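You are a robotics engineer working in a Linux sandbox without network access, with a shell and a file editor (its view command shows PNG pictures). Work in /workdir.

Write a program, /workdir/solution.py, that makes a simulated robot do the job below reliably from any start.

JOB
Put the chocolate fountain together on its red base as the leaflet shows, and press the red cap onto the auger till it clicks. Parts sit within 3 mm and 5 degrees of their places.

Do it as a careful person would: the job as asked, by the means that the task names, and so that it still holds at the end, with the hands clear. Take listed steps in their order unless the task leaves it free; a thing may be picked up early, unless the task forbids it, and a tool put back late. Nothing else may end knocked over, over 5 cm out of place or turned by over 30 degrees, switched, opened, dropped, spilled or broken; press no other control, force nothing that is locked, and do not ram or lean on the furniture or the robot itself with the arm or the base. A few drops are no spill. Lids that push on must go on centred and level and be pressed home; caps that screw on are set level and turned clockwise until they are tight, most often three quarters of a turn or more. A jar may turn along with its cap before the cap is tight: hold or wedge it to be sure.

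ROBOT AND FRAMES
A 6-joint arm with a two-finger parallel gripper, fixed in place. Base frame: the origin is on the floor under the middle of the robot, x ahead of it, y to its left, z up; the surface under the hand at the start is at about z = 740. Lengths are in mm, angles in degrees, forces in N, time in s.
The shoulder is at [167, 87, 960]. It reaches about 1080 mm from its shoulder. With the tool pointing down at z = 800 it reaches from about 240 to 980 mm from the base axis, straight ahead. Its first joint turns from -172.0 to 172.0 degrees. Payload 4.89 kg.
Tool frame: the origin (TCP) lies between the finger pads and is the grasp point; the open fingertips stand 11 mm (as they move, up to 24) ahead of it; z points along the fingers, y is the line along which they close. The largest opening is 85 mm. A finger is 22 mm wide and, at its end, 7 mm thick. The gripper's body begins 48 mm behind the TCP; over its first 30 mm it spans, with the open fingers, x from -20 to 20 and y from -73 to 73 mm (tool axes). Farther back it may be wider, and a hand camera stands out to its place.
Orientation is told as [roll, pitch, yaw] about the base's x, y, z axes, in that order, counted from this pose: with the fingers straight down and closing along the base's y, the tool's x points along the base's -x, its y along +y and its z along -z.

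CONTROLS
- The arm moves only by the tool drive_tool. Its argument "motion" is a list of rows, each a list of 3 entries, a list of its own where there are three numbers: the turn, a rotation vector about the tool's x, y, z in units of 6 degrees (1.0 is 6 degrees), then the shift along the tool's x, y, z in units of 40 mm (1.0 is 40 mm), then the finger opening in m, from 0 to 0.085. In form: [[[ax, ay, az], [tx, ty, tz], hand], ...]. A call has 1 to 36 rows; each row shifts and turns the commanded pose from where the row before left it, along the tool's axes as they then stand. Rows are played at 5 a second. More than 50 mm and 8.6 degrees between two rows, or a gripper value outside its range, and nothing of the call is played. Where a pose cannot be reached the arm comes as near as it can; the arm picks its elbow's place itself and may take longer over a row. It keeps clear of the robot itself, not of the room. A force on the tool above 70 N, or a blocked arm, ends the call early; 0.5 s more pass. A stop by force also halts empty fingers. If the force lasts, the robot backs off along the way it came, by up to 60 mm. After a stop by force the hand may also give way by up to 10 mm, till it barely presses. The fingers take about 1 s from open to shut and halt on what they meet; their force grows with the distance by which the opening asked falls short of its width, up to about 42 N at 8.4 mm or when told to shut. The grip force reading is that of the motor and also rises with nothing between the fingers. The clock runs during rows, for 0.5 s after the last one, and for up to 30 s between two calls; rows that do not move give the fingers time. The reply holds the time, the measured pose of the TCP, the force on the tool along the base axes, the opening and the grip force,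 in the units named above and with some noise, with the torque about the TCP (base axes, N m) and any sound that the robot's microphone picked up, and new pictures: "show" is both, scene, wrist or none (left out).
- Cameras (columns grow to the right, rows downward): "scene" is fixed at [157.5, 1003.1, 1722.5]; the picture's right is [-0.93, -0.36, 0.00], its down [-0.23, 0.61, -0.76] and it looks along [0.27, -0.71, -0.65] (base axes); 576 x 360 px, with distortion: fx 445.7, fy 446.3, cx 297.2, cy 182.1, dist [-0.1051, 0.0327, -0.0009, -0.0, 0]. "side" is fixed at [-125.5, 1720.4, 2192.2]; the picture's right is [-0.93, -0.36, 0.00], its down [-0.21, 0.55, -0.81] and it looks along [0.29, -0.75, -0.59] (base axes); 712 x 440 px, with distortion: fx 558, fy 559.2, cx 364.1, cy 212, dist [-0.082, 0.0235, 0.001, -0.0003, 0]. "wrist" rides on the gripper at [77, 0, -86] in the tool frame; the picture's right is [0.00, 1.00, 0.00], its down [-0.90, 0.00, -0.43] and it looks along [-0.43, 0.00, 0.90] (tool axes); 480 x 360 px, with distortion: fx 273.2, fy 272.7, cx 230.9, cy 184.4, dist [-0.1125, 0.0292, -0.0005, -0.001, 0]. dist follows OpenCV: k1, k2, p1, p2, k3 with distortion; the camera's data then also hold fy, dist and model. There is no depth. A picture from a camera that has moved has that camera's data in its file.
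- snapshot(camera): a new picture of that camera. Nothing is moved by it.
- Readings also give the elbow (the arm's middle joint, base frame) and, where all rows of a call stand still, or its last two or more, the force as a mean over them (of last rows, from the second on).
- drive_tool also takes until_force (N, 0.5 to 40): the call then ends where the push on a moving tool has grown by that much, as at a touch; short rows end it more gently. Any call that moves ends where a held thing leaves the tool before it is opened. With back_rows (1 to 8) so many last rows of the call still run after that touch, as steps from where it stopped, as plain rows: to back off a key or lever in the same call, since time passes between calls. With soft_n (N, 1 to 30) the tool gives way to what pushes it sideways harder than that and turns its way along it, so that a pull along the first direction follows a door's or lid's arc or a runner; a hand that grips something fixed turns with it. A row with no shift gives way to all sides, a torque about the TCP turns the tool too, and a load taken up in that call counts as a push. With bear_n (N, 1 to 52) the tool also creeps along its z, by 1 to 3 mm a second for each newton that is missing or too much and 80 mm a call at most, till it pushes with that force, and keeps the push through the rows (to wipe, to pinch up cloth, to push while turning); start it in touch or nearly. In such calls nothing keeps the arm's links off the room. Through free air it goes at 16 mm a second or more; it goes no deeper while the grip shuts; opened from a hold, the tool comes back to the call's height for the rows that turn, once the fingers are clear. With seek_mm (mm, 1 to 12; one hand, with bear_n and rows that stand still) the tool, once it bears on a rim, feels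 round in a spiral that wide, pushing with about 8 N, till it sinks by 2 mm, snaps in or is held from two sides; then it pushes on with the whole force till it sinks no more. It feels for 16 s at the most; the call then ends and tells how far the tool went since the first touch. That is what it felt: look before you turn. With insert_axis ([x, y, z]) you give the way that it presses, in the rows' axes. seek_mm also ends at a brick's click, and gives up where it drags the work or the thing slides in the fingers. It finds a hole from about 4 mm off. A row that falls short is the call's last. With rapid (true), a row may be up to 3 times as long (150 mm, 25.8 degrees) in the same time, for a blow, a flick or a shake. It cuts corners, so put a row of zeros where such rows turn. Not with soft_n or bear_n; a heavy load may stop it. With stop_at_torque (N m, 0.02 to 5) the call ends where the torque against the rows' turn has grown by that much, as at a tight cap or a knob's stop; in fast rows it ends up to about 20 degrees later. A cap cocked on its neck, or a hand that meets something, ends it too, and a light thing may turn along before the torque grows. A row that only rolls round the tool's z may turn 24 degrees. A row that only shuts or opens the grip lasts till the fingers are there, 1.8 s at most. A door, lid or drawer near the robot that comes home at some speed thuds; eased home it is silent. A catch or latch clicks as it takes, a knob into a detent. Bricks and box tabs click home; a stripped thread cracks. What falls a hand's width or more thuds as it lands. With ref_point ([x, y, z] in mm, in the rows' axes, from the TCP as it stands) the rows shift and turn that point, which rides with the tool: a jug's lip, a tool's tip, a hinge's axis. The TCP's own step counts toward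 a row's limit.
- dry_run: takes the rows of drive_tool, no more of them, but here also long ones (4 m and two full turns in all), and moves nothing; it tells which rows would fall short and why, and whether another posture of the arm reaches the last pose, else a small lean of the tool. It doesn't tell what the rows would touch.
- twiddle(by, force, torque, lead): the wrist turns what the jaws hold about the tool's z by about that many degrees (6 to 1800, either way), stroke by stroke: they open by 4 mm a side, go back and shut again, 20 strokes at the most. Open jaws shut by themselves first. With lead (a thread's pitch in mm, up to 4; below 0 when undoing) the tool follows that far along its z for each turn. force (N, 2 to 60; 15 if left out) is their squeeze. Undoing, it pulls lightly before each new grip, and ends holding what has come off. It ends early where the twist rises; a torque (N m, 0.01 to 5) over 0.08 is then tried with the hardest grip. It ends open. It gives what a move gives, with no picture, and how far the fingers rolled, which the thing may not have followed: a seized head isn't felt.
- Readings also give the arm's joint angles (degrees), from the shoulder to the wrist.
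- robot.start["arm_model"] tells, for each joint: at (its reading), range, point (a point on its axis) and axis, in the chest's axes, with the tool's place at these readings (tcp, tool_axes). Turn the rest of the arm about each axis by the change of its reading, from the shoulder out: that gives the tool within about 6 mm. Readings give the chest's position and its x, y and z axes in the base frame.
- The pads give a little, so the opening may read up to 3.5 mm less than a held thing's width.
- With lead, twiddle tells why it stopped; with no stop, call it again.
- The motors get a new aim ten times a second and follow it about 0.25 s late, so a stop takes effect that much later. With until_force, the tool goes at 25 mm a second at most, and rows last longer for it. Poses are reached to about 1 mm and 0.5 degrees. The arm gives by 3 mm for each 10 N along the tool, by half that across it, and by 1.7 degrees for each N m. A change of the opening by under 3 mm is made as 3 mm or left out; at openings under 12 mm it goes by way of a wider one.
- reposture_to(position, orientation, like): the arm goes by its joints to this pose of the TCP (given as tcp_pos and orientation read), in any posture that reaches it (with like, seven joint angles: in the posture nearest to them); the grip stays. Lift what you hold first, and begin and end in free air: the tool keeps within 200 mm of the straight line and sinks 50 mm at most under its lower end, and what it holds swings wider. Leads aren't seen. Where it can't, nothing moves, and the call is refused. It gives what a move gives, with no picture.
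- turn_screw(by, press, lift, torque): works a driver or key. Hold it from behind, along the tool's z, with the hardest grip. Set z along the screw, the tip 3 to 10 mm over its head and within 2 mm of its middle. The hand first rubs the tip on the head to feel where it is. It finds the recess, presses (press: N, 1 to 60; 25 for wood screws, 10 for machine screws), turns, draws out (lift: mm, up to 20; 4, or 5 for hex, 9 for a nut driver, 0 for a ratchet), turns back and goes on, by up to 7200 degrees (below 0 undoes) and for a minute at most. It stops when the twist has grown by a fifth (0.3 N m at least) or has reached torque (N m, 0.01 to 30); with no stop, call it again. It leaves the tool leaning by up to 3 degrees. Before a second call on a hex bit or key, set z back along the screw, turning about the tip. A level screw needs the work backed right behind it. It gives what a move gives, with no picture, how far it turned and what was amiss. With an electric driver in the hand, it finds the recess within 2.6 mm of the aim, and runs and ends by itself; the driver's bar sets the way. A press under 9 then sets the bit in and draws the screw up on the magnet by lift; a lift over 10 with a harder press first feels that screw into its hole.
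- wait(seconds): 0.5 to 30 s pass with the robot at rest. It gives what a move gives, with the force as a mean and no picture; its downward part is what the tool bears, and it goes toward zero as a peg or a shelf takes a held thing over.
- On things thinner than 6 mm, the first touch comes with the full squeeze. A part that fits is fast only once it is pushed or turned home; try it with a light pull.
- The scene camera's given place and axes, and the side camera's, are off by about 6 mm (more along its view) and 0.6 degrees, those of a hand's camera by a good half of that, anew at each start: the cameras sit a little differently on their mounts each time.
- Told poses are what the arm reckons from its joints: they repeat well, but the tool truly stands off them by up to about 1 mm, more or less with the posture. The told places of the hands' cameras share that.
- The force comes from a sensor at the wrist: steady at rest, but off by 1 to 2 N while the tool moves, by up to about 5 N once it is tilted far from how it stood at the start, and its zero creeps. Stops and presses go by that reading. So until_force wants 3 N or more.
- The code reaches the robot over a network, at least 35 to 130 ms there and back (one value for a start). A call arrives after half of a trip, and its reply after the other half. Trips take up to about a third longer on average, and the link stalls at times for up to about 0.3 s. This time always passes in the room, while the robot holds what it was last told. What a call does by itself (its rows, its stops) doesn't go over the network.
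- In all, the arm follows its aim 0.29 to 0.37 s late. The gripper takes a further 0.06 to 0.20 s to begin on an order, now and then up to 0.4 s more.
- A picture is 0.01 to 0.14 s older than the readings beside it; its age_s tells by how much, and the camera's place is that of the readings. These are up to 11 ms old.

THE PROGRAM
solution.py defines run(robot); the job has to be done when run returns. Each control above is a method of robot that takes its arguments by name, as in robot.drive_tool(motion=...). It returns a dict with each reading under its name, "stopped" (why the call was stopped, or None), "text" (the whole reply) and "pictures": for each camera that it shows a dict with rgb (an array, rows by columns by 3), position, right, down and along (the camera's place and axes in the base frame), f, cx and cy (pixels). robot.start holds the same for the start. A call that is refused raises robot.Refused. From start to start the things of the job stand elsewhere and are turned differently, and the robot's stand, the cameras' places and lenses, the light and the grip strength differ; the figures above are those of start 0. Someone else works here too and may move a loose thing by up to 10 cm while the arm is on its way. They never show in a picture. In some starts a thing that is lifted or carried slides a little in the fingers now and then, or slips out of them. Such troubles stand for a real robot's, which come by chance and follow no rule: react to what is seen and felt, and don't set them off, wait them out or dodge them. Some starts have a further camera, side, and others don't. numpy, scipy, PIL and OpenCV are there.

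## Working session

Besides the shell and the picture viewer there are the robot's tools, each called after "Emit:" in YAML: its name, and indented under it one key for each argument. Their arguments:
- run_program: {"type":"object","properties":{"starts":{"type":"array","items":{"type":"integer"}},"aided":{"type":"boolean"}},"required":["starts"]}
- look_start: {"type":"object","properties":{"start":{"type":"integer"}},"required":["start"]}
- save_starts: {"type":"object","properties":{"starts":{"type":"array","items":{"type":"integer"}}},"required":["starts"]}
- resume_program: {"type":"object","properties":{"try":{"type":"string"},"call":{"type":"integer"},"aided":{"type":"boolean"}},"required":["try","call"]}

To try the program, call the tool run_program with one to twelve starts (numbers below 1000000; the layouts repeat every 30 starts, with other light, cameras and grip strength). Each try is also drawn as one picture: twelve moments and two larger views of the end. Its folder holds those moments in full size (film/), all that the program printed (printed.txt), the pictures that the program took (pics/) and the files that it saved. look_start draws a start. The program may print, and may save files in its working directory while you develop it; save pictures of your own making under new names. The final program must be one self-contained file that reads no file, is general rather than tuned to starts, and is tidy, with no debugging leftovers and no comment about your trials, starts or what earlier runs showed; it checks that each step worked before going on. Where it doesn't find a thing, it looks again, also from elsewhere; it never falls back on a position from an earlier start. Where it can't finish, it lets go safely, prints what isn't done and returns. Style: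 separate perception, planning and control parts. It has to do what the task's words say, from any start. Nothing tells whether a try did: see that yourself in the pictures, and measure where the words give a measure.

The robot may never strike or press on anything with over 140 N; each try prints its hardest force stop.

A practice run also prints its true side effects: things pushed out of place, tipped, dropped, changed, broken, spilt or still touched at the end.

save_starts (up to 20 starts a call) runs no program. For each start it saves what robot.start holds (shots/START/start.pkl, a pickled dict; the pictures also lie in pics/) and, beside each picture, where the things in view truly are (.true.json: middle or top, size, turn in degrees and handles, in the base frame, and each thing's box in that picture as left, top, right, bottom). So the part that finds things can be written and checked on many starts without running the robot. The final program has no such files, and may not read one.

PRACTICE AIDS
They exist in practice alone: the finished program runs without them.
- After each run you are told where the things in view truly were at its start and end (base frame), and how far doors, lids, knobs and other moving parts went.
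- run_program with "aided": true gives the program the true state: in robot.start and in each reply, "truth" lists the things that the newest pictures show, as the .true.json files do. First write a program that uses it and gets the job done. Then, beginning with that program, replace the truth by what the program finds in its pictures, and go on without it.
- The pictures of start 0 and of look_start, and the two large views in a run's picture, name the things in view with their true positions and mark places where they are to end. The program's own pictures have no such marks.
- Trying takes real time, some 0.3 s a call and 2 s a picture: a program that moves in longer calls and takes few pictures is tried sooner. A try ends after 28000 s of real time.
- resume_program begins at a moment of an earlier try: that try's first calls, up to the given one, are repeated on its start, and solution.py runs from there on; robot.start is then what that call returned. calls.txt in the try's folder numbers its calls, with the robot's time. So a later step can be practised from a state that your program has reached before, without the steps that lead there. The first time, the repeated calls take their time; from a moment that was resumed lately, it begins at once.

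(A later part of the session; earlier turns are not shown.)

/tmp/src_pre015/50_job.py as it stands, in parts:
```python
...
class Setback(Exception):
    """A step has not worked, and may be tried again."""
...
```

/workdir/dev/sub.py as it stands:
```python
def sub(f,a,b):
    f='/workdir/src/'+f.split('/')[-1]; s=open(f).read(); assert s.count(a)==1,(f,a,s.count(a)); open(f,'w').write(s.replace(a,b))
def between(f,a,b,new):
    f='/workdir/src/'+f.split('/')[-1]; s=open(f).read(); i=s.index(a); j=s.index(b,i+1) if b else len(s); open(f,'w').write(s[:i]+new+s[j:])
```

```bash
cd /workdir && cat src/30_planning.py
```

```text
# ======================================================================================
# Planning
# ======================================================================================

APPROACH = 55.0                 # length of the straight way into a grip and out of it
HOVER = 12.0                    # how far over the point of entry a part is lined up
LIFT = 40.0                     # how far a part is lifted straight off its place
TAKING_ROOM = 14.0              # by how much the fingers open wider than the part to take it
LEAVING_ROOM = 8.0              # and to leave it
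FIRM_INSET = 22.0               # how far inside the board's edge the middle of the base has to stand
NUDGE = 45.0                    # the farthest that the base is moved to get there
ROW_TURN = 8.0                  # the most that one row turns the tool
SIGHT = turn(-14 * Y)           # its z is a line of sight, in the tool frame, that passes clear of the fingers


def subdivided(path, stride):
    """The path with poses put in, no more than stride apart."""
    poses = [path[0]]
    for start, end in zip(path, path[1:]):
        travel, rotation = origin_of(end) - origin_of(start), rotation_of(inverse(start) @ end)
        count = int(np.ceil(max(np.linalg.norm(travel) / stride, np.linalg.norm(rotation) / ROW_TURN) - 1e-3))
        poses += [shift(travel * k / count) @ start @ turn(rotation * k / count) for k in range(1, count + 1)]
    return poses


def backed_off(tool, distance=APPROACH):
    return tool @ shift(-distance * Z)


class Kinematics:
    """The arm's joint angles for a tool pose, elbow up and wrist as at the start."""

    def __init__(self, start):
        model = start["arm_model"]
        point, axis = np.array(model["point"]), np.array(model["axis"])
        self.foot = start["chest position"] + point[0]
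        self.limits = np.delete(model["range"], 2, axis=0) + np.array([(5, -5), (5, -5), (14, -8),
                                                                      (90, -20), (190, -10), (6, -6)])
        self.upper, self.fore = (np.linalg.norm(np.cross(point[b] - point[a], axis[1])) for a, b in ((1, 3), (3, 4)))
        self.side = (point[5] - point[0]) @ axis[1]
        self.link = (point[5] - point[6]) @ axis[5]
        self.hand = (model["tcp"] - point[5]) @ axis[6]

    def solve(self, tool):
        """The joint angles, and the middles of the wrist's housings."""
        across, along = tool[:3, 0], axis_of(tool)
        wrist = origin_of(tool) - self.hand * along - self.foot
        pan = azimuth_of(wrist) - np.degrees(np.arcsin(min(self.side / np.hypot(*wrist[:2]), 1)))
        ahead, aside = heading(pan), heading(pan + 90)
        link = unit(np.cross(aside, along))
        end = wrist + self.link * link
        out, up = end @ ahead, end[2]
        bend = np.arccos(np.clip((out ** 2 + up ** 2 - self.upper ** 2 - self.fore ** 2)
                                 / (2 * self.upper * self.fore), -1, 1)) if out > 150 else np.pi
        lean = np.arctan2(out, up) - np.arctan2(self.fore * np.sin(bend), self.upper + self.fore * np.cos(bend))
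        joints = np.degrees([np.radians(pan), lean, bend, lean + bend + np.arctan2(-link[2], -link @ ahead),
                             np.arccos(np.clip(along @ aside, -1, 1)),
                             np.arctan2(np.cross(link, across) @ along, link @ across)])
        return joints, self.foot + np.array([wrist, end, end - self.side * aside])

    def follows(self, path):
        """Whether the arm reaches the poses, and goes through them without a joint flipping over."""
        joints = np.array([self.solve(tool)[0] for tool in path])
        return (np.all((joints > self.limits[:, 0]) & (joints < self.limits[:, 1]))
                and np.abs(np.diff(joints, axis=0)).max(initial=0) < 60)

    def attitudes(self, start, goal, count):
        """How the tool is turned at so many points from start to goal, if the joints turn evenly."""
        return [turn(pan * Z) @ turn((lean + bend - nod) * Y) @ turn((90 - swing) * X) @ TOOL_DOWN @ turn(roll * Z)
                for pan, lean, bend, nod, swing, roll in np.linspace(self.solve(start)[0], self.solve(goal)[0], count)]

    def strain(self, tool):
        """A measure of how awkward the arm's posture is."""
        _, _, bend, _, swing, roll = self.solve(tool)[0]
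        return (roll / 120) ** 2 + ((swing - 90) / 60) ** 2 + (max(45 - bend, 0) / 25) ** 2


@dataclass(frozen=True, eq=False)
class Grip:
    """A way to hold a part: its body in the tool frame, and how wide it is between the pads."""

    part: Part
    load: Body
    width: float
    cost: float
    hung: np.ndarray = None    # the way down, in the tool frame, when the part was taken


def side_grips(part):
    """Grips across the part's axis, with the tool along that axis or slanted to it."""
    for (rank, (lowest, width)), slant in product(enumerate(part.holds), (0, 25, 35, 45, 55, 65, 75, 90)):
        cosine, sine = np.cos(np.radians(slant)), np.sin(np.radians(slant))
        for depth, side in product((11, 7, 3), (1, -1)) if slant else [(11, 1)]:
            height = lowest + depth * cosine + FINGER_HALF_WIDTH * sine
            pose = shift(Z * (fingertip(width) - depth)) @ turn((180 - side * slant) * Y) @ shift(-height * Z)
            yield Grip(part, Body(part.shape, pose), width, rank / 2 + slant / 25 + (11 - depth) / 12 + (side < 0) / 4)


def end_grips(part):
    """Grips by the two ends, for a short part that lies where its sides can't be reached."""
    width = part.shape.height
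    for offset, depth in product((0, 4, -4, 8, -8), (7, 3)):
        pose = shift((offset, 0, fingertip(width) - depth)) @ turn(90 * X) @ shift(-part.shape.middle)
        for flip in (0, 180):
            yield Grip(part, Body(part.shape, turn(flip * Z) @ pose), width, 1 + abs(offset) / 6 + (7 - depth) / 6)


@dataclass(frozen=True, eq=False)
class Move:
    """A tool pose at which a part is taken or left, the pose in free air from which the hand
    comes, and the one to which it goes on."""

    grip: Grip
    before: np.ndarray
    tool: np.ndarray
    after: np.ndarray
    cost: float


class Planner:
    """Chooses viewpoints, grips and routes that the arm reaches and that keep clear of the scene."""

    def __init__(self, start, scene, mount):
        self.kinematics, self.scene, self.mount = Kinematics(start), scene, mount

    def clearance(self, tool, opening, things, load=None):
        """The least distance (up to 50) of the hand, the wrist and the load from the things."""
        boxes = np.concatenate([finger_boxes(opening), HAND_BOXES])
        housings, to_tool, least = self.kinematics.solve(tool)[1], inverse(tool), 50.0
        for thing in things:
            if np.linalg.norm(thing.middle - housings, axis=1).min() < thing.extent + HOUSING_RADIUS + least:
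                least = min(least, np.linalg.norm(thing.skin[:, None] - housings, axis=2).min() - HOUSING_RADIUS)
            points = mapped(to_tool, thing.skin)
            near = points[(np.abs(points - (20, 0, -85)) < np.array([85, 75, 115]) + least).all(1)][:, None]
            gaps = np.maximum(np.maximum(boxes[:, 0] - near, near - boxes[:, 1]), 0)
            least = np.sqrt((gaps ** 2).sum(2).min(initial=max(least, 0) ** 2))
            if load:
                near = points[np.linalg.norm(points - load.middle, axis=1) < load.extent + least]
                least = load.shape.distance(mapped(inverse(load.pose), near)).min(initial=least)
        return least

    def headroom(self, tool, opening, load=None):
        """The least height of the hand, the wrist and the load over the board or the table."""
        boxes = np.concatenate([finger_boxes(opening), HAND_BOXES])
        corners = [np.where(upper, boxes[:, 1], boxes[:, 0]) for upper in product((False, True), repeat=3)]
        points = np.concatenate([mapped(tool, np.concatenate(corners + ([load.skin] if load else []))),
                                 self.kinematics.solve(tool)[1] - HOUSING_RADIUS * Z])
        return (points[:, 2] - self.scene.ground(points)).min() - self.scene.clutter

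    def leeway(self, tool, opening, things, load=None):
        return np.array([self.clearance(tool, opening, things, load), self.headroom(tool, opening, load)])

    def route(self, start, goal, opening, things, load=None):
        """A clear path from start to goal, as low as may be, or None."""
        ends = np.array([self.leeway(tool, opening, things, load) for tool in (start, goal)])
        ends -= 0.2 * np.abs(ends)

        def is_clear(tool, growth, ample):
            away = np.linalg.norm([origin_of(tool - start), origin_of(tool - goal)], axis=1, keepdims=True)
            return np.all(self.leeway(tool, opening, things, load) >= np.minimum((ends + growth * away).min(0), ample))

        attitudes = self.kinematics.attitudes(start, goal, 4)
        rises, draws = (None, 0, 40, 80, 130, 190, 260), (0, 0.12, 0.25)
        for margins, rise, draw in product(((0.15, 30), (0, 30), (0, 8)), rises, draws):
            above = [origin_of(tool) * (1 - draw, 1 - draw, 1) for tool in (start, goal)]
            if rise is not None:
                above = [np.array([x, y, max(start[2, 3], goal[2, 3]) + rise]) for x, y, _ in above]
            path = [start, *(shift(point) @ axes for point, axes in zip(np.linspace(*above, 4), attitudes)), goal]
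            poses = subdivided(path, 20.0)[1:]
            if self.kinematics.follows(poses or [goal]) and all(is_clear(tool, *margins) for tool in poses):
                return path[1:]
        return None

    def viewpoints(self, target, way, distance, things, spin=0):
        """Tool poses from which the camera sees the target from about that way and that far, best first."""
        options = []
        swings = [(0, 0), *product((10, 20, 32), range(0, 360, 45))]
        for (swing, azimuth), scale, twist in product(swings, (1, 1.25, 0.85), (0, 40, -40, 90, -90)):
            options.append((swing / 10 + abs(scale - 1) * 5 + abs(twist) / 80, swing, azimuth, scale, twist))
        for _, swing, azimuth, scale, twist in sorted(options):
            towards = axis_of(aligned(np.eye(4), way) @ leaning(azimuth, swing))
            tool = aligned(turn((azimuth_of(target) + spin + twist) * Z) @ TOOL_DOWN, -towards) @ inverse(SIGHT)
            eye = target + towards * distance * scale
            tool = shift(eye - mapped(tool, origin_of(self.mount.pose))) @ tool
            if self.kinematics.follows([tool]) and self.leeway(tool, FULL_OPENING, things).min() > 25:
                yield tool

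    def vantage_points(self, view, hover, load):
        """Tool poses about hover, those first from which most of the fountain shows past the load."""
        def showing(tool):
            return sum(len(view.seen_from(tool).trace(body, 5.0, [load.moved(tool)])[0]) for body in self.scene.stack)

        offsets = ((0, 0, -110), (-110, 0, -70), (-40, 150, -110), (-40, -150, -110))
        return sorted((hover @ shift(offset) for offset in offsets), key=showing, reverse=True)

    def best_move(self, grip, body, course, room, limit):
        """The cheapest move at the body, if any costs less than limit; course(tool) gives its free-air poses."""
        square = shift(origin_of(body.pose)) @ turn(azimuth_of(body.axis) * Z) @ turn(angle_between(body.axis, Z) * Y)
        moves = []
        for spin in range(0, 360, 15):
            tool = square @ turn(spin * Z) @ inverse(grip.load.pose)
            before, after = course(tool)
            if tool[2, 2] < 0.1 and self.kinematics.follows([before, tool, after]):
                moves.append(Move(grip, before, tool, after, max(map(self.kinematics.strain, (before, tool, after)))))
        best, things, opening = None, self.scene.things(grip.part), grip.width + room
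        for move in sorted(moves, key=lambda move: move.cost):
            if move.cost >= limit:
                break
            gap = min(self.headroom(move.tool, grip.width), self.headroom(move.tool, opening))
            if gap < 1 or self.clearance(move.tool, opening, [body]) < 1:
                continue
            cost = move.cost + 2 / gap
            for tool in [move.tool, *subdivided([move.before, move.tool, move.after], 25.0)]:
                if cost < limit:
                    gap = self.clearance(tool, opening, things)
                    cost = max(cost, move.cost + 10 / gap) if gap > 1.5 else np.inf
            if cost < limit:
                best, limit = replace(move, cost=cost), cost
        return best

    def taking(self, grip, lift, limit=np.inf):
        body = self.scene.parts[grip.part]
        return self.best_move(grip, body, lambda tool: (backed_off(tool), shift(lift) @ tool), TAKING_ROOM, limit)

    def leaving(self, grip, goal, rise, limit=np.inf):
        return self.best_move(grip, goal, lambda tool: (shift(rise) @ tool, backed_off(tool)), LEAVING_ROOM, limit)

    def transfer(self, grips, lift, goal, rise):
        """The best move that takes a part such that it can then be left at goal, or None."""
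        best, limit = None, np.inf
        for grip in sorted(grips, key=lambda grip: grip.cost):
            take = grip.cost < limit and self.taking(grip, lift, limit - grip.cost)
            leave = take and self.leaving(grip, goal, rise, limit - grip.cost - take.cost)
            if leave:
                best, limit = take, grip.cost + take.cost + leave.cost
        return best

    def installing(self, part):
        """The best move that takes the part such that it can be put on, or None."""
        goal = self.scene.place_of(part)
        rise = goal.axis * (part.entry + HOVER)
        return self.transfer(side_grips(part), self.lift_of(part), goal, rise)

    def lift_of(self, part):
        """The straight way by which the part comes clear."""
        if self.scene.is_on_fountain(part):
            return self.scene.place_of(part).axis * max(part.entry + HOVER - self.scene.misfit(part)[1], HOVER)
        return LIFT * Z

    def free_spots(self, part):
        """Places on the board, well apart, the roomiest first."""
        spots = mapped(self.scene.board.pose, lattice((80, 300, 0), 20.0) + BOARD_THICKNESS * Z)
        others = np.concatenate([thing.skin[::5] for thing in self.scene.things(part)])
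        room = np.linalg.norm((spots[:, None] - others)[..., :2], axis=2).min(1)
        way = np.linalg.norm(spots - self.scene.parts[part].middle, axis=1)
        return spots[np.argsort(way / 10 - np.minimum(room, 120))][:60:20]

    def resting_places(self, part):
        """Where and how the part may be left on the board."""
        for spot in self.free_spots(part):
            if part in (CAP, AUGER):
                for azimuth in (90, 270, 0, 180):
                    yield Body(part.shape, shift(spot + part.shape.radius * Z) @ leaning(azimuth_of(spot) + azimuth, 90)
                               @ shift(-part.shape.middle))
            else:
                yield Body(part.shape, shift(spot))

    def laying_out(self, part):
        """A move that takes a part which can't be put on from where it lies, and a better place for it."""
        grips = [*side_grips(part), *(end_grips(part) if part is CAP else ())]
        for goal in self.resting_places(part):
            move = self.transfer(grips, self.lift_of(part), goal, LIFT * Z)
            if move:
                return move, goal
        return None, None

    def firm_place(self):
        """A level place for the base, near by and away from the board's edge; None if it stands so already."""
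        def footing(points):
            inset = self.scene.inset(points)
            return np.maximum(inset, FIRM_INSET - BASE_SHAPE.radius - inset)

        base = self.scene.parts[BASE]
        foot = origin_of(base.pose)
        if footing(foot) > FIRM_INSET and angle_between(base.axis, Z) < 2:
            return None
        spots = base.middle + lattice((NUDGE, NUDGE, 0), 2.0)
        spots[:, 2] = self.scene.ground(spots)
        others = np.concatenate([thing.skin[::3] for thing in self.scene.things(BASE)])
        room = np.linalg.norm((spots[:, None] - others)[..., :2], axis=2).min(1) - BASIN_SHAPE.radius
        way = np.linalg.norm((spots - base.middle)[:, :2], axis=1)
        merit = np.minimum(footing(spots), 2 * FIRM_INSET) + 3 * np.minimum(room, 10) - way / 10
        return replace(base, pose=aligned(base.pose, Z, spots[np.where(way <= NUDGE, merit, -np.inf).argmax()]))
```

```bash
cd /workdir && cat src/50_job.py; cat dev/debug.py
```

```text
class Pilot:
    """Takes the hand, and what it holds, about by clear ways."""

    def __init__(self, arm, scene, planner):
        self.arm, self.scene, self.planner, self.grip = arm, scene, planner, None

    @property
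    def obstacles(self):
        return self.scene.things(self.grip.part) if self.grip else self.scene.things()

    def route_to(self, tool, opening=None):
        load, width = (self.grip.load, self.grip.width) if self.grip else (None, opening or self.arm.opening)
        return self.planner.route(self.arm.aim, tool, width, self.obstacles, load)

    def look_from(self, path):
        if path is None:
            raise Setback("there is no clear way for the arm")
        view = self.arm.look(path)
        if view is None:
            raise Setback("the arm was stopped on its way")
        return view

    def look_at(self, target, way, distance, spin=0, body=None):
        """A picture of the target, if possible from a place where no other thing hides the body."""
        if self.planner.clearance(self.arm.aim, FULL_OPENING, self.obstacles) > 8:
            self.arm.opening = FULL_OPENING
        others = [thing for thing in self.obstacles if body and np.hypot(*(thing.middle - body.middle)[:2]) > 15]
        for blockers in (others, []):
            for tool in self.planner.viewpoints(target, way, distance, self.obstacles, spin):
                eye = origin_of(tool @ self.arm.mount.pose)
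                if not any(thing.hides(body.point(body.shape.height)[None], eye)[0] for thing in blockers):
                    path = self.route_to(tool)
                    if path:
                        return self.look_from(path)
        raise Setback("there is no place to look from")


# ======================================================================================
# The job: looking
# ======================================================================================

WORK_AREAS = ((700, 100), (620, -200), (620, 380), (480, 100))
# Looks at the board: the place on it, and the bearing and slant of the camera from there.
OVERVIEW = tuple((ahead, side * aside, 180, 14) for ahead, side in ((-70, 1), (110, -1)) for aside in (-290, 0, 290))
WIDE_VIEW = ((-200, -430, 135, 25), (-200, -140, 90, 25), (-200, 140, 270, 25), (-200, 430, 225, 25),
             (140, 480, 240, 25), (160, 160, 120, 35), (160, -160, 240, 35), (140, -480, 120, 25))
# Looks at the base: the bearing and slant of the camera, and the twist of the hand.
CALIBRATION_LOOKS = ((180, 30, 0), (110, 25, 70), (30, 12, 135), (0, 0, 0), (250, 28, -70), (200, 10, -135))


class Surveyor:
    """Takes the pictures by which the scene is learnt and kept up to date."""

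    def __init__(self, pilot):
        self.pilot, self.scene = pilot, pilot.scene
        self.last_seen = {}    # where the parts were that have gone since
        self.misses = 0        # how many close looks in a row have not shown their part

    def overview(self, looks):
        board = self.scene.board.pose
        return [self.pilot.look_at(mapped(board, np.array([ahead, aside, 0])), axis_of(leaning(bearing, slant)), 420)
                for ahead, aside, bearing, slant in looks]

    def views_round(self, point, bearings, slant, distance):
        return [self.pilot.look_at(point, axis_of(leaning(azimuth_of(point) + bearing, slant)), distance)
                for bearing in bearings]

    def close_views(self, body):
        """Two pictures from close by; after a miss they are taken from other sides."""
        home = heading(azimuth_of(body.middle) + (180, 130, 230)[self.misses % 3])
        if abs(body.axis[2]) < 0.3:
            ways = [Z + side * body.axis + 0.3 * home * bool(self.misses) for side in (0.7, -0.7)]
        else:
            middle = unit(Z + body.axis * np.sign(body.axis[2]) + 0.4 * home)
            ways = [middle + side * np.cross(Z, home) for side in (0.42, -0.42)]
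        ways.sort(key=lambda way: -way @ (origin_of(self.pilot.arm.aim) - body.middle))
        return [self.pilot.look_at(body.middle, unit(way), 150 + 1.2 * body.extent, body=body) for way in ways]

    def survey(self):
        """Find the board, the leaflet and the parts."""
        scene, views = self.scene, []
        for x, y in WORK_AREAS:
            views += self.views_round(np.array([x, y, TABLE_Z]), [180], 20, 560)
            if scene.find_board(views, (x, y)):
                break
        else:
            raise Setback("the board is not to be seen")
        views = []
        for looks in (OVERVIEW, WIDE_VIEW):
            if BASE not in scene.parts:
                views += self.overview(looks)
                scene.find_furniture(views)
                scene.search(BASE, views)
        if BASE not in scene.parts:
            raise Setback("the base is not to be seen")
        self.calibrate()
        scene.find_furniture(views)
        for part in SEARCH_ORDER:
            scene.search(part, views)
        if AUGER in scene.parts:
            scene.fixtures[PEG_SHAPE] = Body(PEG_SHAPE, scene.parts[AUGER].pose)
        if len(scene.parts) < len(ORDER):
            scene.update(views + self.overview(WIDE_VIEW))
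        scene.clutter = 0.0

    def calibrate(self):
        """Look at the base with the hand turned in many ways, and so learn how the camera sits."""
        scene, mount = self.scene, self.pilot.arm.mount
        base, told = scene.parts[BASE], mount.pose
        views = [self.pilot.look_at(base.point(60), axis_of(leaning(azimuth_of(base.middle) + bearing, slant)), 270, twist)
                 for bearing, slant, twist in CALIBRATION_LOOKS]
        others = scene.things(BASE)
        rough = best_matches([base], views, lattice((9, 9, 9), 3.0), 3.0)
        base = fit(rough, views, others, reaches=(10, 8, 6, 4, 4, 3, 2, 2, 1.5, 1.5), calibrate=True)[0]
        supports = [support_in(view, base, others=others) for view in views]
        log('calibrated', origin_of(mount.pose), base.middle, angle_between(base.axis, Z), np.array(supports))
        log('MOUNT', mount.pose.tolist())
        if min(supports) < SEEN:
            mount.pose = told
            del scene.parts[BASE]
            raise Setback("the base did not keep still for the calibration")
        scene.parts[BASE] = base
        scene.stand_upright()

    def lose(self, part, place):
        """Note that the part is no longer at the place where it was."""
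        self.last_seen[part] = place
        if part is not BASE:
            del self.scene.parts[part]

    def inspect(self, part):
        """Measure the part from close by; gives the views."""
        if part not in self.scene.parts:
            self.misses += 1
            raise Setback(f"the {part.name} is not to be found")
        views = self.close_views(self.scene.parts[part])
        if not self.scene.measure(part, views):
            self.misses += 1
            self.lose(part, self.scene.parts[part].middle)
            raise Setback(f"the {part.name} is not where it was")
        self.misses = 0
        self.last_seen.pop(part, None)
        return views

    def take_stock(self):
        """Look over the table anew, and after repeated misses from more sides."""
        scene, views = self.scene, []
        scene.clutter = max((part.shape.height for part in ORDER if part not in scene.parts), default=0.0)
        for place in self.last_seen.values():
            views += self.views_round(np.array([*place[:2], BOARD_Z]), (120, 240), 20, 380)
        views += self.overview(OVERVIEW)
        if self.misses > 1:
            views += self.overview(WIDE_VIEW) + self.views_round(scene.stack[0].point(90), (90, 180, 270), 50, 330)
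        scene.update(views)
        scene.clutter = 0.0
        scene.follow_stack(self.close_views(scene.stack[-1]), scene.things(*scene.built), reach=6)


# ======================================================================================
# The job: handling
# ======================================================================================

HOME = 2.0    # the gap over its place at which a part is down


class Fitter:
    """Takes the parts, and puts them on the fountain or back on the board."""

    def __init__(self, pilot, surveyor):
        self.pilot, self.surveyor = pilot, surveyor
        self.arm, self.scene, self.planner = pilot.arm, pilot.scene, pilot.planner

    @property
    def grip(self):
        return self.pilot.grip

    @property
    def holding(self):
        return abs(self.arm.width - self.grip.width) < 4

    @property
    def held(self):
        return self.grip.load.moved(self.arm.tool)

    def take(self, move, views):
        """Grip a part and lift it."""
        arm, scene, grip = self.arm, self.scene, move.grip
        planned, others = scene.parts[grip.part], scene.things(grip.part)
        path = self.pilot.route_to(move.before, max(arm.opening, grip.width + TAKING_ROOM))
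        arm.opening = grip.width + TAKING_ROOM
        view = self.pilot.look_from(path)
        body = fit([planned], [*views, view], others)[0]
        support = support_in(view, body, others=others)
        log('pre-grasp', support, body.middle - planned.middle, 'slant', grip.load.axis, move.cost)
        if support < min(0.8 * SEEN, 0.6 * planned.support):
            self.surveyor.lose(grip.part, planned.middle)
            raise Setback(f"the {grip.part.name} has moved")
        scene.parts[grip.part] = body
        tool = shift(body.middle - planned.middle) @ move.tool
        arm.touch(tool, GUARDED)
        if np.linalg.norm(origin_of(arm.tool - tool)) < 3:
            arm.set_fingers(0)
        if arm.opening or abs(arm.width - grip.width) > 3:
            arm.set_fingers(grip.width + TAKING_ROOM)
            arm.drive([move.before], SLOW)
            raise Setback(f"the fingers did not close on the {grip.part.name}")
        self.pilot.grip = replace(grip, load=centred(body.moved(inverse(arm.tool)), grip.load), hung=-arm.tool[2, :3])
        if not arm.drive([shift(origin_of(move.after - move.tool)) @ arm.aim], SLOW):
            raise Setback(f"the {grip.part.name} did not come up")

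    def check_load(self, view):
        if not self.holding:
            raise Setback(f"the {self.grip.part.name} has slipped out")
        load = held_body(view, self.grip.load, self.grip.hung, self.pilot.obstacles)
        log('load', load.middle - self.grip.load.middle, angle_between(load.axis, self.grip.load.axis))
        self.pilot.grip = replace(self.grip, load=load)

    def tool_for(self, goal):
        """The tool pose, turned the least from the present one, that puts the load at goal."""
        load = self.grip.load.pose
        return aligned(self.arm.aim @ load, goal.axis, origin_of(goal.pose)) @ inverse(load)

    def release(self, body):
        arm, grip = self.arm, self.grip
        arm.set_fingers(grip.width + LEAVING_ROOM)
        self.scene.parts[grip.part], self.pilot.grip = body, None
        arm.drive([backed_off(arm.aim)], SLOW)

    def set_down(self, goal):
        """Lower the load, which hangs over goal, until it stands, and let go of it."""
        self.check_load(self.pilot.look_from([]))
        tool = self.tool_for(goal)
        if not self.arm.drive([shift(max(self.held.middle[2] - goal.middle[2], HOVER) * Z) @ tool], SLOW):
            raise Setback("the arm was stopped on its way")
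        self.arm.touch(shift(-12 * Z) @ tool, GUARDED)
        self.release(replace(self.held, shape=self.grip.part.shape))

    def carry_to(self, goals):
        """Set the load down at the first of the goals that it can be brought to."""
        for goal in goals:
            move = self.planner.leaving(self.grip, goal, LIFT * Z)
            path = move and self.pilot.route_to(move.before)
            if path:
                self.pilot.look_from(path)
                return self.set_down(goal)
        raise Setback(f"there is no place for the {self.grip.part.name}")

    def free_hand(self):
        """Put back what is still held, or note where it has slipped out."""
        self.arm.drive(rest=3)
        part = self.grip.part
        if not self.holding:
            log('DROPPED at', self.held.middle)
            self.surveyor.lose(part, self.held.middle)
            self.pilot.grip = None
        elif part is BASE:
            self.set_down(self.scene.parts[BASE])
        else:
            home = self.scene.parts[part]
            stood_free = self.scene.misfit(part)[0] > BASIN_SHAPE.radius and home.axis[2] > 0.9
            self.carry_to([*([home] if stood_free else []), *self.planner.resting_places(part)])

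    def let_go(self):
        """As a last resort, lower the load where it is until it rests on something, and open the fingers."""
        self.arm.touch(shift((TABLE_Z - self.held.skin[:, 2].min()) * Z) @ self.arm.aim, GUARDED)
        self.release(self.held)

    def confirm_stack(self, view, hover):
        """Check that the fountain is under the load, with a look from farther off if need be."""
        if self.scene.follow_stack([view], [self.held], slack=1.8):
            return
        path = next(filter(None, map(self.pilot.route_to, self.planner.vantage_points(view, hover, self.grip.load))), None)
        if not self.scene.follow_stack([self.pilot.look_from(path)], [self.held], reach=6, slack=1.8):
            raise Setback("the fountain is not where it was")

    def line_up(self):
        """Bring the load over its place on the fountain."""
        part = self.grip.part
        for attempt in range(4):
            goal = self.scene.place_of(part)
            rise = goal.axis * (part.entry + HOVER)
            move = self.planner.leaving(self.grip, goal, rise)
            if move is None:
                raise Setback(f"the {part.name} can't be put on as it is held")
            view = self.pilot.look_from(self.pilot.route_to(move.before))
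            self.check_load(view)
            if attempt == 0:
                self.confirm_stack(view, move.before)
            hover = shift(rise) @ self.tool_for(self.scene.place_of(part))
            off = inverse(self.arm.aim) @ hover
            log('hover', move.cost, origin_of(off), rotation_of(off))
            if np.linalg.norm(origin_of(off)) < 8 and np.linalg.norm(rotation_of(off)) < 4:
                self.arm.drive([hover], SLOW)
                return
        raise Setback(f"the {part.name} keeps slipping")

    def lower(self):
        """Lower the load down the fountain's axis; tells whether it got to its place."""
        arm, part = self.arm, self.grip.part
        goal = self.scene.place_of(part)

        def gap():
            return (origin_of(self.held.pose) - origin_of(goal.pose)) @ goal.axis

        def push(force):
            arm.touch(shift(-(gap() + 4 + force / 2) * goal.axis) @ arm.aim, GUARDED, force)
            if not self.holding:
                raise Setback(f"the {part.name} has slipped out")
            log('gap', gap())
            return gap()

        if push(TOUCH) < HOME or push(2 * TOUCH) < part.guided:
            return True
        self.check_load(self.pilot.look_from([]))
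        if gap() < part.guided:
            return True
        arm.feel(-goal.axis)
        return push(TOUCH) < part.guided

    def put_on(self):
        part = self.grip.part
        for _ in range(3):
            self.line_up()
            hover, self.arm.clicked = self.arm.aim, False
            if self.lower():
                return self.release(self.scene.place_of(part))
            self.arm.drive([hover], SLOW)
        raise Setback(f"the {part.name} does not go on")

    def press_cap(self):
        """Press on the cap with the shut fingertips, harder and harder, until it clicks."""
        arm, cap = self.arm, self.scene.parts[CAP]
        top = cap.point(CAP_SHAPE.height + fingertip(0))
        tool = aligned(turn(azimuth_of(top) * Z) @ TOOL_DOWN, -cap.axis, top)
        path = self.pilot.route_to(backed_off(tool, 30))
        arm.opening = 0
        if not self.scene.follow_stack([self.pilot.look_from(path)], [], slack=np.inf):
            raise Setback("the fountain is not where it was")
        if arm.touch(backed_off(tool, -8), CREEP):
            for force in (15, 25, 35, 44, 52):
                if not arm.clicked:
                    arm.drive(rest=8, bear_n=force)
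        arm.drive([backed_off(tool, 60)], SLOW)
        if not arm.clicked:
            raise Setback("the cap has not clicked")


# ======================================================================================
# The job: its steps
# ======================================================================================

SETBACKS = 6    # after so many in one step the job is given up
ROUNDS = 10     # and after so many goes at one step


class Job:
    def __init__(self, robot):
        self.arm, self.scene = Arm(robot), Scene()
        self.planner = Planner(robot.start, self.scene, self.arm.mount)
        self.pilot = Pilot(self.arm, self.scene, self.planner)
        self.surveyor = Surveyor(self.pilot)
        self.fitter = Fitter(self.pilot, self.surveyor)
        self.surveyed = self.in_doubt = self.checked = False
        self.nudges = 0

    def survey(self):
        self.surveyor.survey()
        self.surveyed = True

    def level_base(self):
        """Stand the base, which is perched on the board's edge, firmly on the board."""
        views = self.surveyor.inspect(BASE)
        self.scene.stand_upright()
        goal = self.planner.firm_place()
        move = goal and self.planner.taking(next(side_grips(BASE)), HOVER * Z)
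        self.nudges += 1
        if move:
            log('LEVEL', origin_of(goal.pose), self.scene.inset(origin_of(self.scene.parts[BASE].pose)), self.scene.inset(origin_of(goal.pose)))
            self.fitter.take(move, views)
            self.fitter.set_down(goal)
            self.surveyor.inspect(BASE)
            self.scene.stand_upright()

    def install(self):
        """Look at the next part: count it in if it is in its place, else bring it there."""
        scene, part = self.scene, self.scene.next_part
        views = self.surveyor.inspect(part)
        log('misfit', part.name, np.array(scene.misfit(part)))
        if scene.is_seated(part):
            return scene.add_to_stack(part)
        move = self.planner.installing(part)
        if move:
            self.fitter.take(move, views)
            return self.fitter.put_on()
        move, goal = self.planner.laying_out(part)
        if not move:
            raise Setback(f"the {part.name} is out of the fingers' reach")
        log('LAY OUT', goal.middle, goal.axis)
        self.fitter.take(move, views)
        self.fitter.carry_to([goal])

    def check(self):
        """See that the fountain stands with the cap on it, and take the hand away."""
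        self.surveyor.misses = 0
        views = self.surveyor.close_views(self.scene.parts[CAP])
        if not (self.scene.measure(CAP, views) and self.scene.is_seated(CAP)):
            self.scene.built.pop()
            raise Setback("the cap is not in its place")
        log('final', np.array(self.scene.misfit(CAP)))
        self.checked = True

    def next_step(self):
        """What is to be done next, in words and as a function; None when the job is done."""
        part = self.scene.next_part
        if not self.surveyed:
            return "finding the parts", self.survey
        if part is BASIN and self.nudges < 3 and self.planner.firm_place():
            return "standing the base level", self.level_base
        if part:
            return f"putting on the {part.name}", self.install
        if not self.arm.clicked:
            return "pressing the cap home", self.fitter.press_cap
        return None if self.checked else ("checking the fountain", self.check)

    def recover(self):
        """After a setback: get the hand free, and see how things stand."""
        if self.pilot.grip:
            self.fitter.free_hand()
        if self.surveyed:
            self.surveyor.take_stock()
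        self.in_doubt = False

    def give_up(self, task, reason):
        """Let go safely, and tell what is left."""
        for way_out in (self.fitter.free_hand, self.fitter.let_go):
            with suppress(Setback):
                if self.pilot.grip:
                    way_out()
        left = [part.name for part in ORDER if part not in self.scene.built]
        print(f"Not done: gave up {task}, as {reason}. Not in place: {', '.join(left) or 'nothing'}.",
              "" if self.arm.clicked and not left else "The cap is not pressed home.")

    def run(self):
        rounds, setbacks, reason = Counter(), Counter(), "it does not stay so"
        while step := self.next_step():
            task, work = step
            if rounds[task] == ROUNDS or setbacks[task] == SETBACKS:
                return self.give_up(task, reason)
            try:
                if self.in_doubt:
                    self.recover()
                else:
                    rounds[task] += 1
                    work()
            except Setback as setback:
                log('SETBACK', setback)
                self.in_doubt, reason = True, setback
                setbacks[task] += 1
        print("The fountain is put together, and its cap has clicked home.")


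def run(robot):
    Job(robot).run()


import pickle, time
np.set_printoptions(precision=2, suppress=True, linewidth=200)
_n = [0, 0]
_TRUTH = {}
def log(*a):
    _n[1] += a[0] == 'SETBACK'
    open('log.txt', 'a').write(' '.join(str(round(x, 2)) if isinstance(x, float) else str(x) for x in a) + '\n')
_STD = ('text','truth','pictures','t','tcp_pos','orientation','force','torque','grip_width','grasp_force','joint angles','elbow','chest position','chest axes','mean force','stopped')
class Spy:
    def __init__(self, robot): self.robot, self.start, self.Refused = robot, robot.start, robot.Refused
    def __getattr__(self, name):
        def call(**k):
            d = getattr(self.robot, name)(**k); _n[0] += 1
            ex = {a: b for a, b in d.items() if a not in _STD and not a.startswith('joints allow') and not a.startswith('stopped')}
            opt = {a: b for a, b in k.items() if a not in ('motion', 'show')}
            log('   #%d' % _n[0], d.get('t'), len(k.get('motion', ())), opt or '', d.get('tcp_pos'), d.get('orientation'), 'F', d.get('force'), 'w', d.get('grip_width'), (d.get('stopped') or '')[:110], ex or '')
            for t in d.get('truth') or (): _TRUTH[t['name']] = t
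            if d.get('pictures'):
                pickle.dump({a: b for a, b in d.items() if a != 'text'}, open('p%03d.pkl' % _n[0], 'wb'))
            if d.get('t', 0) > 900 or _n[1] > 6: raise SystemError('dev limit')
            return d
        return call

_run = run
def run(robot):
    import traceback
    t0 = time.process_time()
    try: _run(Spy(robot))
    except Exception: log(traceback.format_exc()); print(traceback.format_exc()[-400:])
    log('cpu', time.process_time() - t0)
```

```bash
cd /workdir && cat > /tmp/e.py <<'EOF'
exec(open('/workdir/dev/sub.py').read())
sub('50_job.py', '''        self.last_seen[part] = place
''', '''        self.last_seen.setdefault(part, place)
''')
sub('50_job.py', '''            self.misses += 1
            raise Setback(f"the {part.name} is not to be found")''', '''            self.misses += 2
            raise Setback(f"the {part.name} is not to be found")''')
EOF
python /tmp/e.py && ./build.sh dev/debug.py && python dev/lint.py; cp -r src /tmp/src_016; free -m
```

```text
missing attrs set()
unused set()
long lines [739, 1791, 1797]
               total        used        free      shared  buff/cache   available
Mem:            3984         356        3434          13         426        3627
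Swap:              0           0           0
```

Emit:
run_program:
  starts: [331,335,344,345,351,355,356,357,336,354]
  aided: true

```text
start 331: the program ran to its end; ended at 508 s after 157 calls; force stops 0; side effects: none; picture: runs/016_start331/film.png
truly, at the start (base frame, mm): fountain base middle [633.0, 59.0, 793.0], turned -40.0 degrees; fountain basin middle [744.0, 407.0, 767.0], turned -48.0 degrees; auger middle [849.0, 171.0, 825.0], turned -92.0 degrees; fountain tower middle [850.0, 33.0, 820.0], turned 22.0 degrees; large tier middle [624.0, -314.0, 761.0], turned -80.0 degrees; middle tier middle [653.0, -152.0, 764.0], turned -7.0 degrees; small tier middle [893.0, -241.0, 762.0], turned -102.0 degrees; fountain crown middle [801.0, -167.0, 760.0], turned 176.0 degrees; auger cap middle [891.0, 180.0, 760.0], turned 147.0 degrees
truly, at the end (base frame, mm): fountain base middle [633.0, 59.0, 793.0], turned -40.0 degrees; fountain basin middle [633.0, 60.0, 829.0], turned -71.0 degrees; auger middle [633.0, 60.0, 895.0], turned -108.0 degrees; fountain tower middle [633.0, 59.0, 886.0], turned 41.0 degrees; large tier middle [633.0, 60.0, 872.0], turned 51.0 degrees; middle tier middle [633.0, 60.0, 900.0], turned -3.0 degrees; small tier middle [634.0, 60.0, 927.0], turned -97.0 degrees; fountain crown middle [633.0, 59.0, 960.0], turned -155.0 degrees; auger cap middle [633.0, 60.0, 974.0], turned -100.0 degrees; dark draining board middle [750.0, 49.0, 754.0], turned -92.0 degrees; fountain leaflet middle [1039.0, 58.0, 873.0], turned -94.0 degrees
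The fountain is put together, and its cap has clicked home.

start 335: the program ran to its end; ended at 453 s after 146 calls; force stops 0; side effects: none; picture: runs/016_start335/film.png
truly, at the start (base frame, mm): fountain base middle [713.0, 273.0, 793.0], turned -33.0 degrees; fountain basin middle [624.0, 486.0, 767.0], turned 86.0 degrees; auger middle [839.0, 340.0, 825.0], turned -91.0 degrees; fountain tower middle [840.0, 420.0, 820.0], turned -91.0 degrees; large tier middle [683.0, -175.0, 763.0], turned -56.0 degrees; middle tier middle [689.0, 101.0, 764.0], turned 103.0 degrees; small tier middle [641.0, -22.0, 764.0], turned 118.0 degrees; fountain crown middle [862.0, 188.0, 760.0], turned -51.0 degrees; auger cap middle [851.0, 272.0, 760.0], turned -127.0 degrees
truly, at the end (base frame, mm): fountain base middle [713.0, 273.0, 793.0], turned -33.0 degrees; fountain basin middle [714.0, 273.0, 829.0], turned 73.0 degrees; auger middle [714.0, 273.0, 895.0], turned -145.0 degrees; fountain tower middle [715.0, 272.0, 886.0], turned -101.0 degrees; large tier middle [715.0, 272.0, 872.0], turned -8.0 degrees; middle tier middle [714.0, 273.0, 900.0], turned 110.0 degrees; small tier middle [715.0, 272.0, 927.0], turned 148.0 degrees; fountain crown middle [714.0, 273.0, 960.0], turned -50.0 degrees; auger cap middle [714.0, 273.0, 974.0], turned -177.0 degrees; dark draining board middle [743.0, 216.0, 754.0], turned -91.0 degrees; fountain leaflet middle [1016.0, 227.0, 873.0], turned -91.0 degrees
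The fountain is put together, and its cap has clicked home.

start 344: the program ran to its end; ended at 424 s after 140 calls; force stops 0; side effects: none; picture: runs/016_start344/film.png
truly, at the start (base frame, mm): fountain base middle [456.0, -1.0, 790.0], turned 75.0 degrees; fountain basin middle [561.0, 365.0, 767.0], turned -4.0 degrees; auger middle [702.0, 123.0, 825.0], turned -93.0 degrees; fountain tower middle [590.0, -17.0, 820.0], turned 64.0 degrees; large tier middle [483.0, -283.0, 764.0], turned 78.0 degrees; middle tier middle [520.0, -147.0, 764.0], turned -93.0 degrees; small tier middle [615.0, -334.0, 764.0], turned -121.0 degrees; fountain crown middle [704.0, -86.0, 760.0], turned -96.0 degrees; auger cap middle [656.0, 103.0, 760.0], turned 138.0 degrees; dark draining board middle [599.0, 4.0, 754.0], turned -93.0 degrees; fountain leaflet middle [893.0, 10.0, 873.0], turned -93.0 degrees
truly, at the end (base frame, mm): fountain base middle [485.0, 31.0, 792.0], turned 75.0 degrees; fountain basin middle [485.0, 31.0, 828.0], turned -36.0 degrees; auger middle [485.0, 32.0, 894.0], turned -95.0 degrees; fountain tower middle [486.0, 31.0, 885.0], turned 44.0 degrees; large tier middle [486.0, 31.0, 871.0], turned 128.0 degrees; middle tier middle [486.0, 31.0, 899.0], turned -78.0 degrees; small tier middle [486.0, 31.0, 926.0], turned -84.0 degrees; fountain crown middle [485.0, 32.0, 959.0], turned -88.0 degrees; auger cap middle [485.0, 32.0, 974.0], turned -34.0 degrees; dark draining board middle [599.0, 4.0, 754.0], turned -93.0 degrees; fountain leaflet middle [893.0, 10.0, 873.0], turned -93.0 degrees
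The fountain is put together, and its cap has clicked home.

start 345: the program ran to its end; ended at 430 s after 138 calls; force stops 0; side effects: none; picture: runs/016_start345/film.png
truly, at the start (base frame, mm): fountain base middle [617.0, 170.0, 791.0], turned -5.0 degrees; fountain basin middle [611.0, 459.0, 767.0], turned 58.0 degrees; auger middle [840.0, 322.0, 825.0], turned -87.0 degrees; fountain tower middle [801.0, 146.0, 820.0], turned -72.0 degrees; large tier middle [680.0, -144.0, 764.0], turned 95.0 degrees; middle tier middle [661.0, 24.0, 764.0], turned 103.0 degrees; small tier middle [872.0, -187.0, 763.0], turned -58.0 degrees; fountain crown middle [864.0, 33.0, 760.0], turned -44.0 degrees; auger cap middle [761.0, 359.0, 760.0], turned -104.0 degrees; dark draining board middle [753.0, 192.0, 754.0], turned -87.0 degrees
truly, at the end (base frame, mm): fountain base middle [658.0, 171.0, 792.0], turned -5.0 degrees; fountain basin middle [659.0, 171.0, 828.0], turned 31.0 degrees; auger middle [658.0, 171.0, 894.0], turned -97.0 degrees; fountain tower middle [658.0, 171.0, 885.0], turned -81.0 degrees; large tier middle [657.0, 171.0, 871.0], turned 116.0 degrees; middle tier middle [658.0, 171.0, 899.0], turned 151.0 degrees; small tier middle [658.0, 171.0, 926.0], turned -23.0 degrees; fountain crown middle [657.0, 171.0, 959.0], turned -21.0 degrees; auger cap middle [658.0, 171.0, 974.0], turned -109.0 degrees; dark draining board middle [753.0, 192.0, 754.0], turned -87.0 degrees; fountain leaflet middle [1031.0, 175.0, 873.0], turned -89.0 degrees
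The fountain is put together, and its cap has clicked home.

start 351: the program ran to its end; ended at 683 s after 186 calls; force stops 0; side effects: none; picture: runs/016_start351/film.png
truly, at the start (base frame, mm): fountain base middle [525.0, 261.0, 793.0], turned 113.0 degrees; fountain basin middle [565.0, 548.0, 767.0], turned -117.0 degrees; auger middle [693.0, 323.0, 825.0], turned -90.0 degrees; fountain tower middle [711.0, 197.0, 820.0], turned 117.0 degrees; large tier middle [487.0, -104.0, 764.0], turned 147.0 degrees; middle tier middle [565.0, 53.0, 764.0], turned -85.0 degrees; small tier middle [722.0, -85.0, 764.0], turned -108.0 degrees; fountain crown middle [732.0, 101.0, 760.0], turned -90.0 degrees; auger cap middle [736.0, 319.0, 760.0], turned -31.0 degrees
truly, at the end (base frame, mm): fountain base middle [525.0, 261.0, 793.0], turned 113.0 degrees; fountain basin middle [526.0, 261.0, 829.0], turned -151.0 degrees; auger middle [524.0, 261.0, 895.0], turned -101.0 degrees; fountain tower middle [525.0, 261.0, 886.0], turned 117.0 degrees; large tier middle [524.0, 261.0, 872.0], turned -178.0 degrees; middle tier middle [525.0, 261.0, 900.0], turned -72.0 degrees; small tier middle [526.0, 261.0, 927.0], turned -71.0 degrees; fountain crown middle [526.0, 261.0, 960.0], turned -66.0 degrees; auger cap middle [535.0, 262.0, 977.0], turned 24.0 degrees; dark draining board middle [597.0, 198.0, 754.0], turned -90.0 degrees; fountain leaflet middle [895.0, 147.0, 873.0], turned -90.0 degrees
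Not done: gave up putting on the cap, as the cap is out of the fingers' reach. Not in place: cap. The cap is not pressed home.

start 355: the program ran to its end; ended at 398 s after 125 calls; force stops 0; side effects: none; picture: runs/016_start355/film.png
truly, at the start (base frame, mm): fountain base middle [719.0, 131.0, 793.0], turned -90.0 degrees; fountain basin middle [717.0, 328.0, 767.0], turned -4.0 degrees; auger middle [860.0, 255.0, 825.0], turned -90.0 degrees; fountain tower middle [860.0, 335.0, 820.0], turned -90.0 degrees; large tier middle [661.0, -194.0, 764.0], turned 178.0 degrees; middle tier middle [650.0, -13.0, 764.0], turned -17.0 degrees; small tier middle [835.0, -151.0, 764.0], turned -174.0 degrees; fountain crown middle [895.0, 22.0, 760.0], turned -13.0 degrees; auger cap middle [875.0, 161.0, 760.0], turned -116.0 degrees; dark draining board middle [764.0, 131.0, 754.0], turned -90.0 degrees
truly, at the end (base frame, mm): fountain base middle [719.0, 131.0, 793.0], turned -90.0 degrees; fountain basin middle [719.0, 132.0, 829.0], turned -28.0 degrees; auger middle [719.0, 131.0, 895.0], turned -94.0 degrees; fountain tower middle [718.0, 131.0, 886.0], turned -103.0 degrees; large tier middle [717.0, 132.0, 872.0], turned -152.0 degrees; middle tier middle [717.0, 131.0, 900.0], turned 36.0 degrees; small tier middle [718.0, 131.0, 927.0], turned -156.0 degrees; fountain crown middle [718.0, 131.0, 960.0], turned -25.0 degrees; auger cap middle [719.0, 131.0, 974.0], turned -165.0 degrees; dark draining board middle [764.0, 131.0, 754.0], turned -90.0 degrees; fountain leaflet middle [1046.0, 158.0, 873.0], turned -90.0 degrees
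The fountain is put together, and its cap has clicked home.

start 356: the program ran to its end; ended at 798 s after 219 calls; force stops 0; side effects: none; picture: runs/016_start356/film.png
truly, at the start (base frame, mm): fountain base middle [636.0, 203.0, 791.0], turned -3.0 degrees; fountain basin middle [709.0, 501.0, 767.0], turned 23.0 degrees; auger middle [849.0, 278.0, 825.0], turned -90.0 degrees; fountain tower middle [871.0, 135.0, 820.0], turned 79.0 degrees; large tier middle [736.0, -145.0, 764.0], turned -85.0 degrees; middle tier middle [619.0, 8.0, 764.0], turned 162.0 degrees; small tier middle [874.0, -238.0, 761.0], turned -115.0 degrees; fountain crown middle [834.0, -23.0, 760.0], turned -177.0 degrees; auger cap middle [892.0, 215.0, 760.0], turned -4.0 degrees
truly, at the end (base frame, mm): fountain base middle [657.0, 206.0, 793.0], turned -3.0 degrees; fountain basin middle [658.0, 206.0, 829.0], turned -6.0 degrees; auger middle [657.0, 206.0, 895.0], turned -83.0 degrees; fountain tower middle [658.0, 206.0, 886.0], turned 81.0 degrees; large tier middle [659.0, 205.0, 872.0], turned -38.0 degrees; middle tier middle [658.0, 206.0, 900.0], turned 179.0 degrees; small tier middle [658.0, 206.0, 927.0], turned -85.0 degrees; fountain crown middle [659.0, 206.0, 960.0], turned -162.0 degrees; auger cap middle [911.0, 209.0, 751.0], turned -74.0 degrees; dark draining board middle [755.0, 152.0, 754.0], turned -90.0 degrees; fountain leaflet middle [1029.0, 109.0, 873.0], turned -91.0 degrees
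f.robot.drive_tool(motion=rows, show=show if len(poses) <= 1 else "none", **options)
                   ~~~~~~~~~~~~~~~~~~~~~^^^^^^^^^^^^^^^^^^^^^^^^^^^^^^^^^^^^^^^^^^^^^^^^^^^^^^^^^^^^^^^^^^
  File "solution.py", line 1803, in call
    if d.get('t', 0) > 900 or _n[1] > 6: raise SystemError('dev limit')
                                         ^^^^^^^^^^^^^^^^^^^^^^^^^^^^^^
SystemError: dev limit

start 357: the program ran to its end; ended at 451 s after 141 calls; force stops 0; side effects: none; picture: runs/016_start357/film.png
truly, at the start (base frame, mm): fountain base middle [572.0, 249.0, 793.0], turned -87.0 degrees; fountain basin middle [634.0, 563.0, 767.0], turned 17.0 degrees; auger middle [706.0, 381.0, 825.0], turned -87.0 degrees; fountain tower middle [600.0, 369.0, 820.0], turned 27.0 degrees; large tier middle [537.0, -96.0, 764.0], turned -146.0 degrees; middle tier middle [518.0, 101.0, 764.0], turned 28.0 degrees; small tier middle [751.0, -77.0, 764.0], turned -99.0 degrees; fountain crown middle [736.0, 213.0, 760.0], turned -33.0 degrees; auger cap middle [708.0, 292.0, 760.0], turned 129.0 degrees; dark draining board middle [617.0, 251.0, 754.0], turned -87.0 degrees
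truly, at the end (base frame, mm): fountain base middle [572.0, 249.0, 793.0], turned -87.0 degrees; fountain basin middle [573.0, 249.0, 829.0], turned 1.0 degrees; auger middle [572.0, 249.0, 895.0], turned -102.0 degrees; fountain tower middle [572.0, 248.0, 886.0], turned -4.0 degrees; large tier middle [572.0, 248.0, 872.0], turned -98.0 degrees; middle tier middle [572.0, 248.0, 900.0], turned 93.0 degrees; small tier middle [572.0, 248.0, 927.0], turned -66.0 degrees; fountain crown middle [572.0, 248.0, 960.0], turned -61.0 degrees; auger cap middle [572.0, 249.0, 974.0], turned 165.0 degrees; dark draining board middle [617.0, 251.0, 754.0], turned -87.0 degrees; fountain leaflet middle [897.0, 229.0, 873.0], turned -89.0 degrees
The fountain is put together, and its cap has clicked home.

start 336: the program ran to its end; ended at 775 s after 220 calls; force stops 0; side effects: none; picture: runs/016_start336/film.png
truly, at the start (base frame, mm): fountain base middle [596.0, 296.0, 793.0], turned 136.0 degrees; fountain basin middle [649.0, 542.0, 767.0], turned -59.0 degrees; auger middle [792.0, 313.0, 825.0], turned -88.0 degrees; fountain tower middle [782.0, 384.0, 820.0], turned -34.0 degrees; large tier middle [593.0, -160.0, 763.0], turned 11.0 degrees; middle tier middle [616.0, 12.0, 764.0], turned -53.0 degrees; small tier middle [769.0, -155.0, 764.0], turned -68.0 degrees; fountain crown middle [792.0, 209.0, 760.0], turned 1.0 degrees; auger cap middle [752.0, -5.0, 760.0], turned 134.0 degrees
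truly, at the end (base frame, mm): fountain base middle [596.0, 296.0, 793.0], turned 136.0 degrees; fountain basin middle [596.0, 296.0, 829.0], turned -77.0 degrees; auger middle [596.0, 296.0, 895.0], turned -136.0 degrees; fountain tower middle [596.0, 297.0, 886.0], turned -64.0 degrees; large tier middle [595.0, 296.0, 872.0], turned 27.0 degrees; middle tier middle [596.0, 296.0, 900.0], turned -16.0 degrees; small tier middle [596.0, 296.0, 927.0], turned -23.0 degrees; fountain crown middle [596.0, 296.0, 960.0], turned -12.0 degrees; auger cap middle [596.0, 296.0, 974.0], turned -161.0 degrees; dark draining board middle [702.0, 185.0, 754.0], turned -88.0 degrees; fountain leaflet middle [995.0, 193.0, 873.0], turned -90.0 degrees
The fountain is put together, and its cap has clicked home.

start 354: the program ran to its end; ended at 432 s after 139 calls; force stops 0; side effects: none; picture: runs/016_start354/film.png
truly, at the start (base frame, mm): fountain base middle [566.0, 85.0, 793.0], turned -87.0 degrees; fountain basin middle [468.0, 275.0, 767.0], turned 69.0 degrees; auger middle [699.0, 217.0, 825.0], turned -87.0 degrees; fountain tower middle [721.0, 64.0, 820.0], turned -89.0 degrees; large tier middle [538.0, -261.0, 764.0], turned 151.0 degrees; middle tier middle [497.0, -69.0, 764.0], turned 82.0 degrees; small tier middle [725.0, -280.0, 764.0], turned -22.0 degrees; fountain crown middle [636.0, -24.0, 760.0], turned 12.0 degrees; auger cap middle [662.0, 137.0, 760.0], turned -140.0 degrees; dark draining board middle [611.0, 88.0, 754.0], turned -87.0 degrees
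truly, at the end (base frame, mm): fountain base middle [566.0, 85.0, 793.0], turned -87.0 degrees; fountain basin middle [566.0, 85.0, 829.0], turned 39.0 degrees; auger middle [566.0, 85.0, 895.0], turned -104.0 degrees; fountain tower middle [566.0, 85.0, 886.0], turned -81.0 degrees; large tier middle [566.0, 84.0, 872.0], turned 177.0 degrees; middle tier middle [566.0, 85.0, 900.0], turned 143.0 degrees; small tier middle [567.0, 85.0, 927.0], turned 8.0 degrees; fountain crown middle [567.0, 85.0, 960.0], turned 45.0 degrees; auger cap middle [566.0, 85.0, 974.0], turned 35.0 degrees; dark draining board middle [611.0, 88.0, 754.0], turned -87.0 degrees; fountain leaflet middle [892.0, 84.0, 873.0], turned -91.0 degrees
The fountain is put together, and its cap has clicked home.
```

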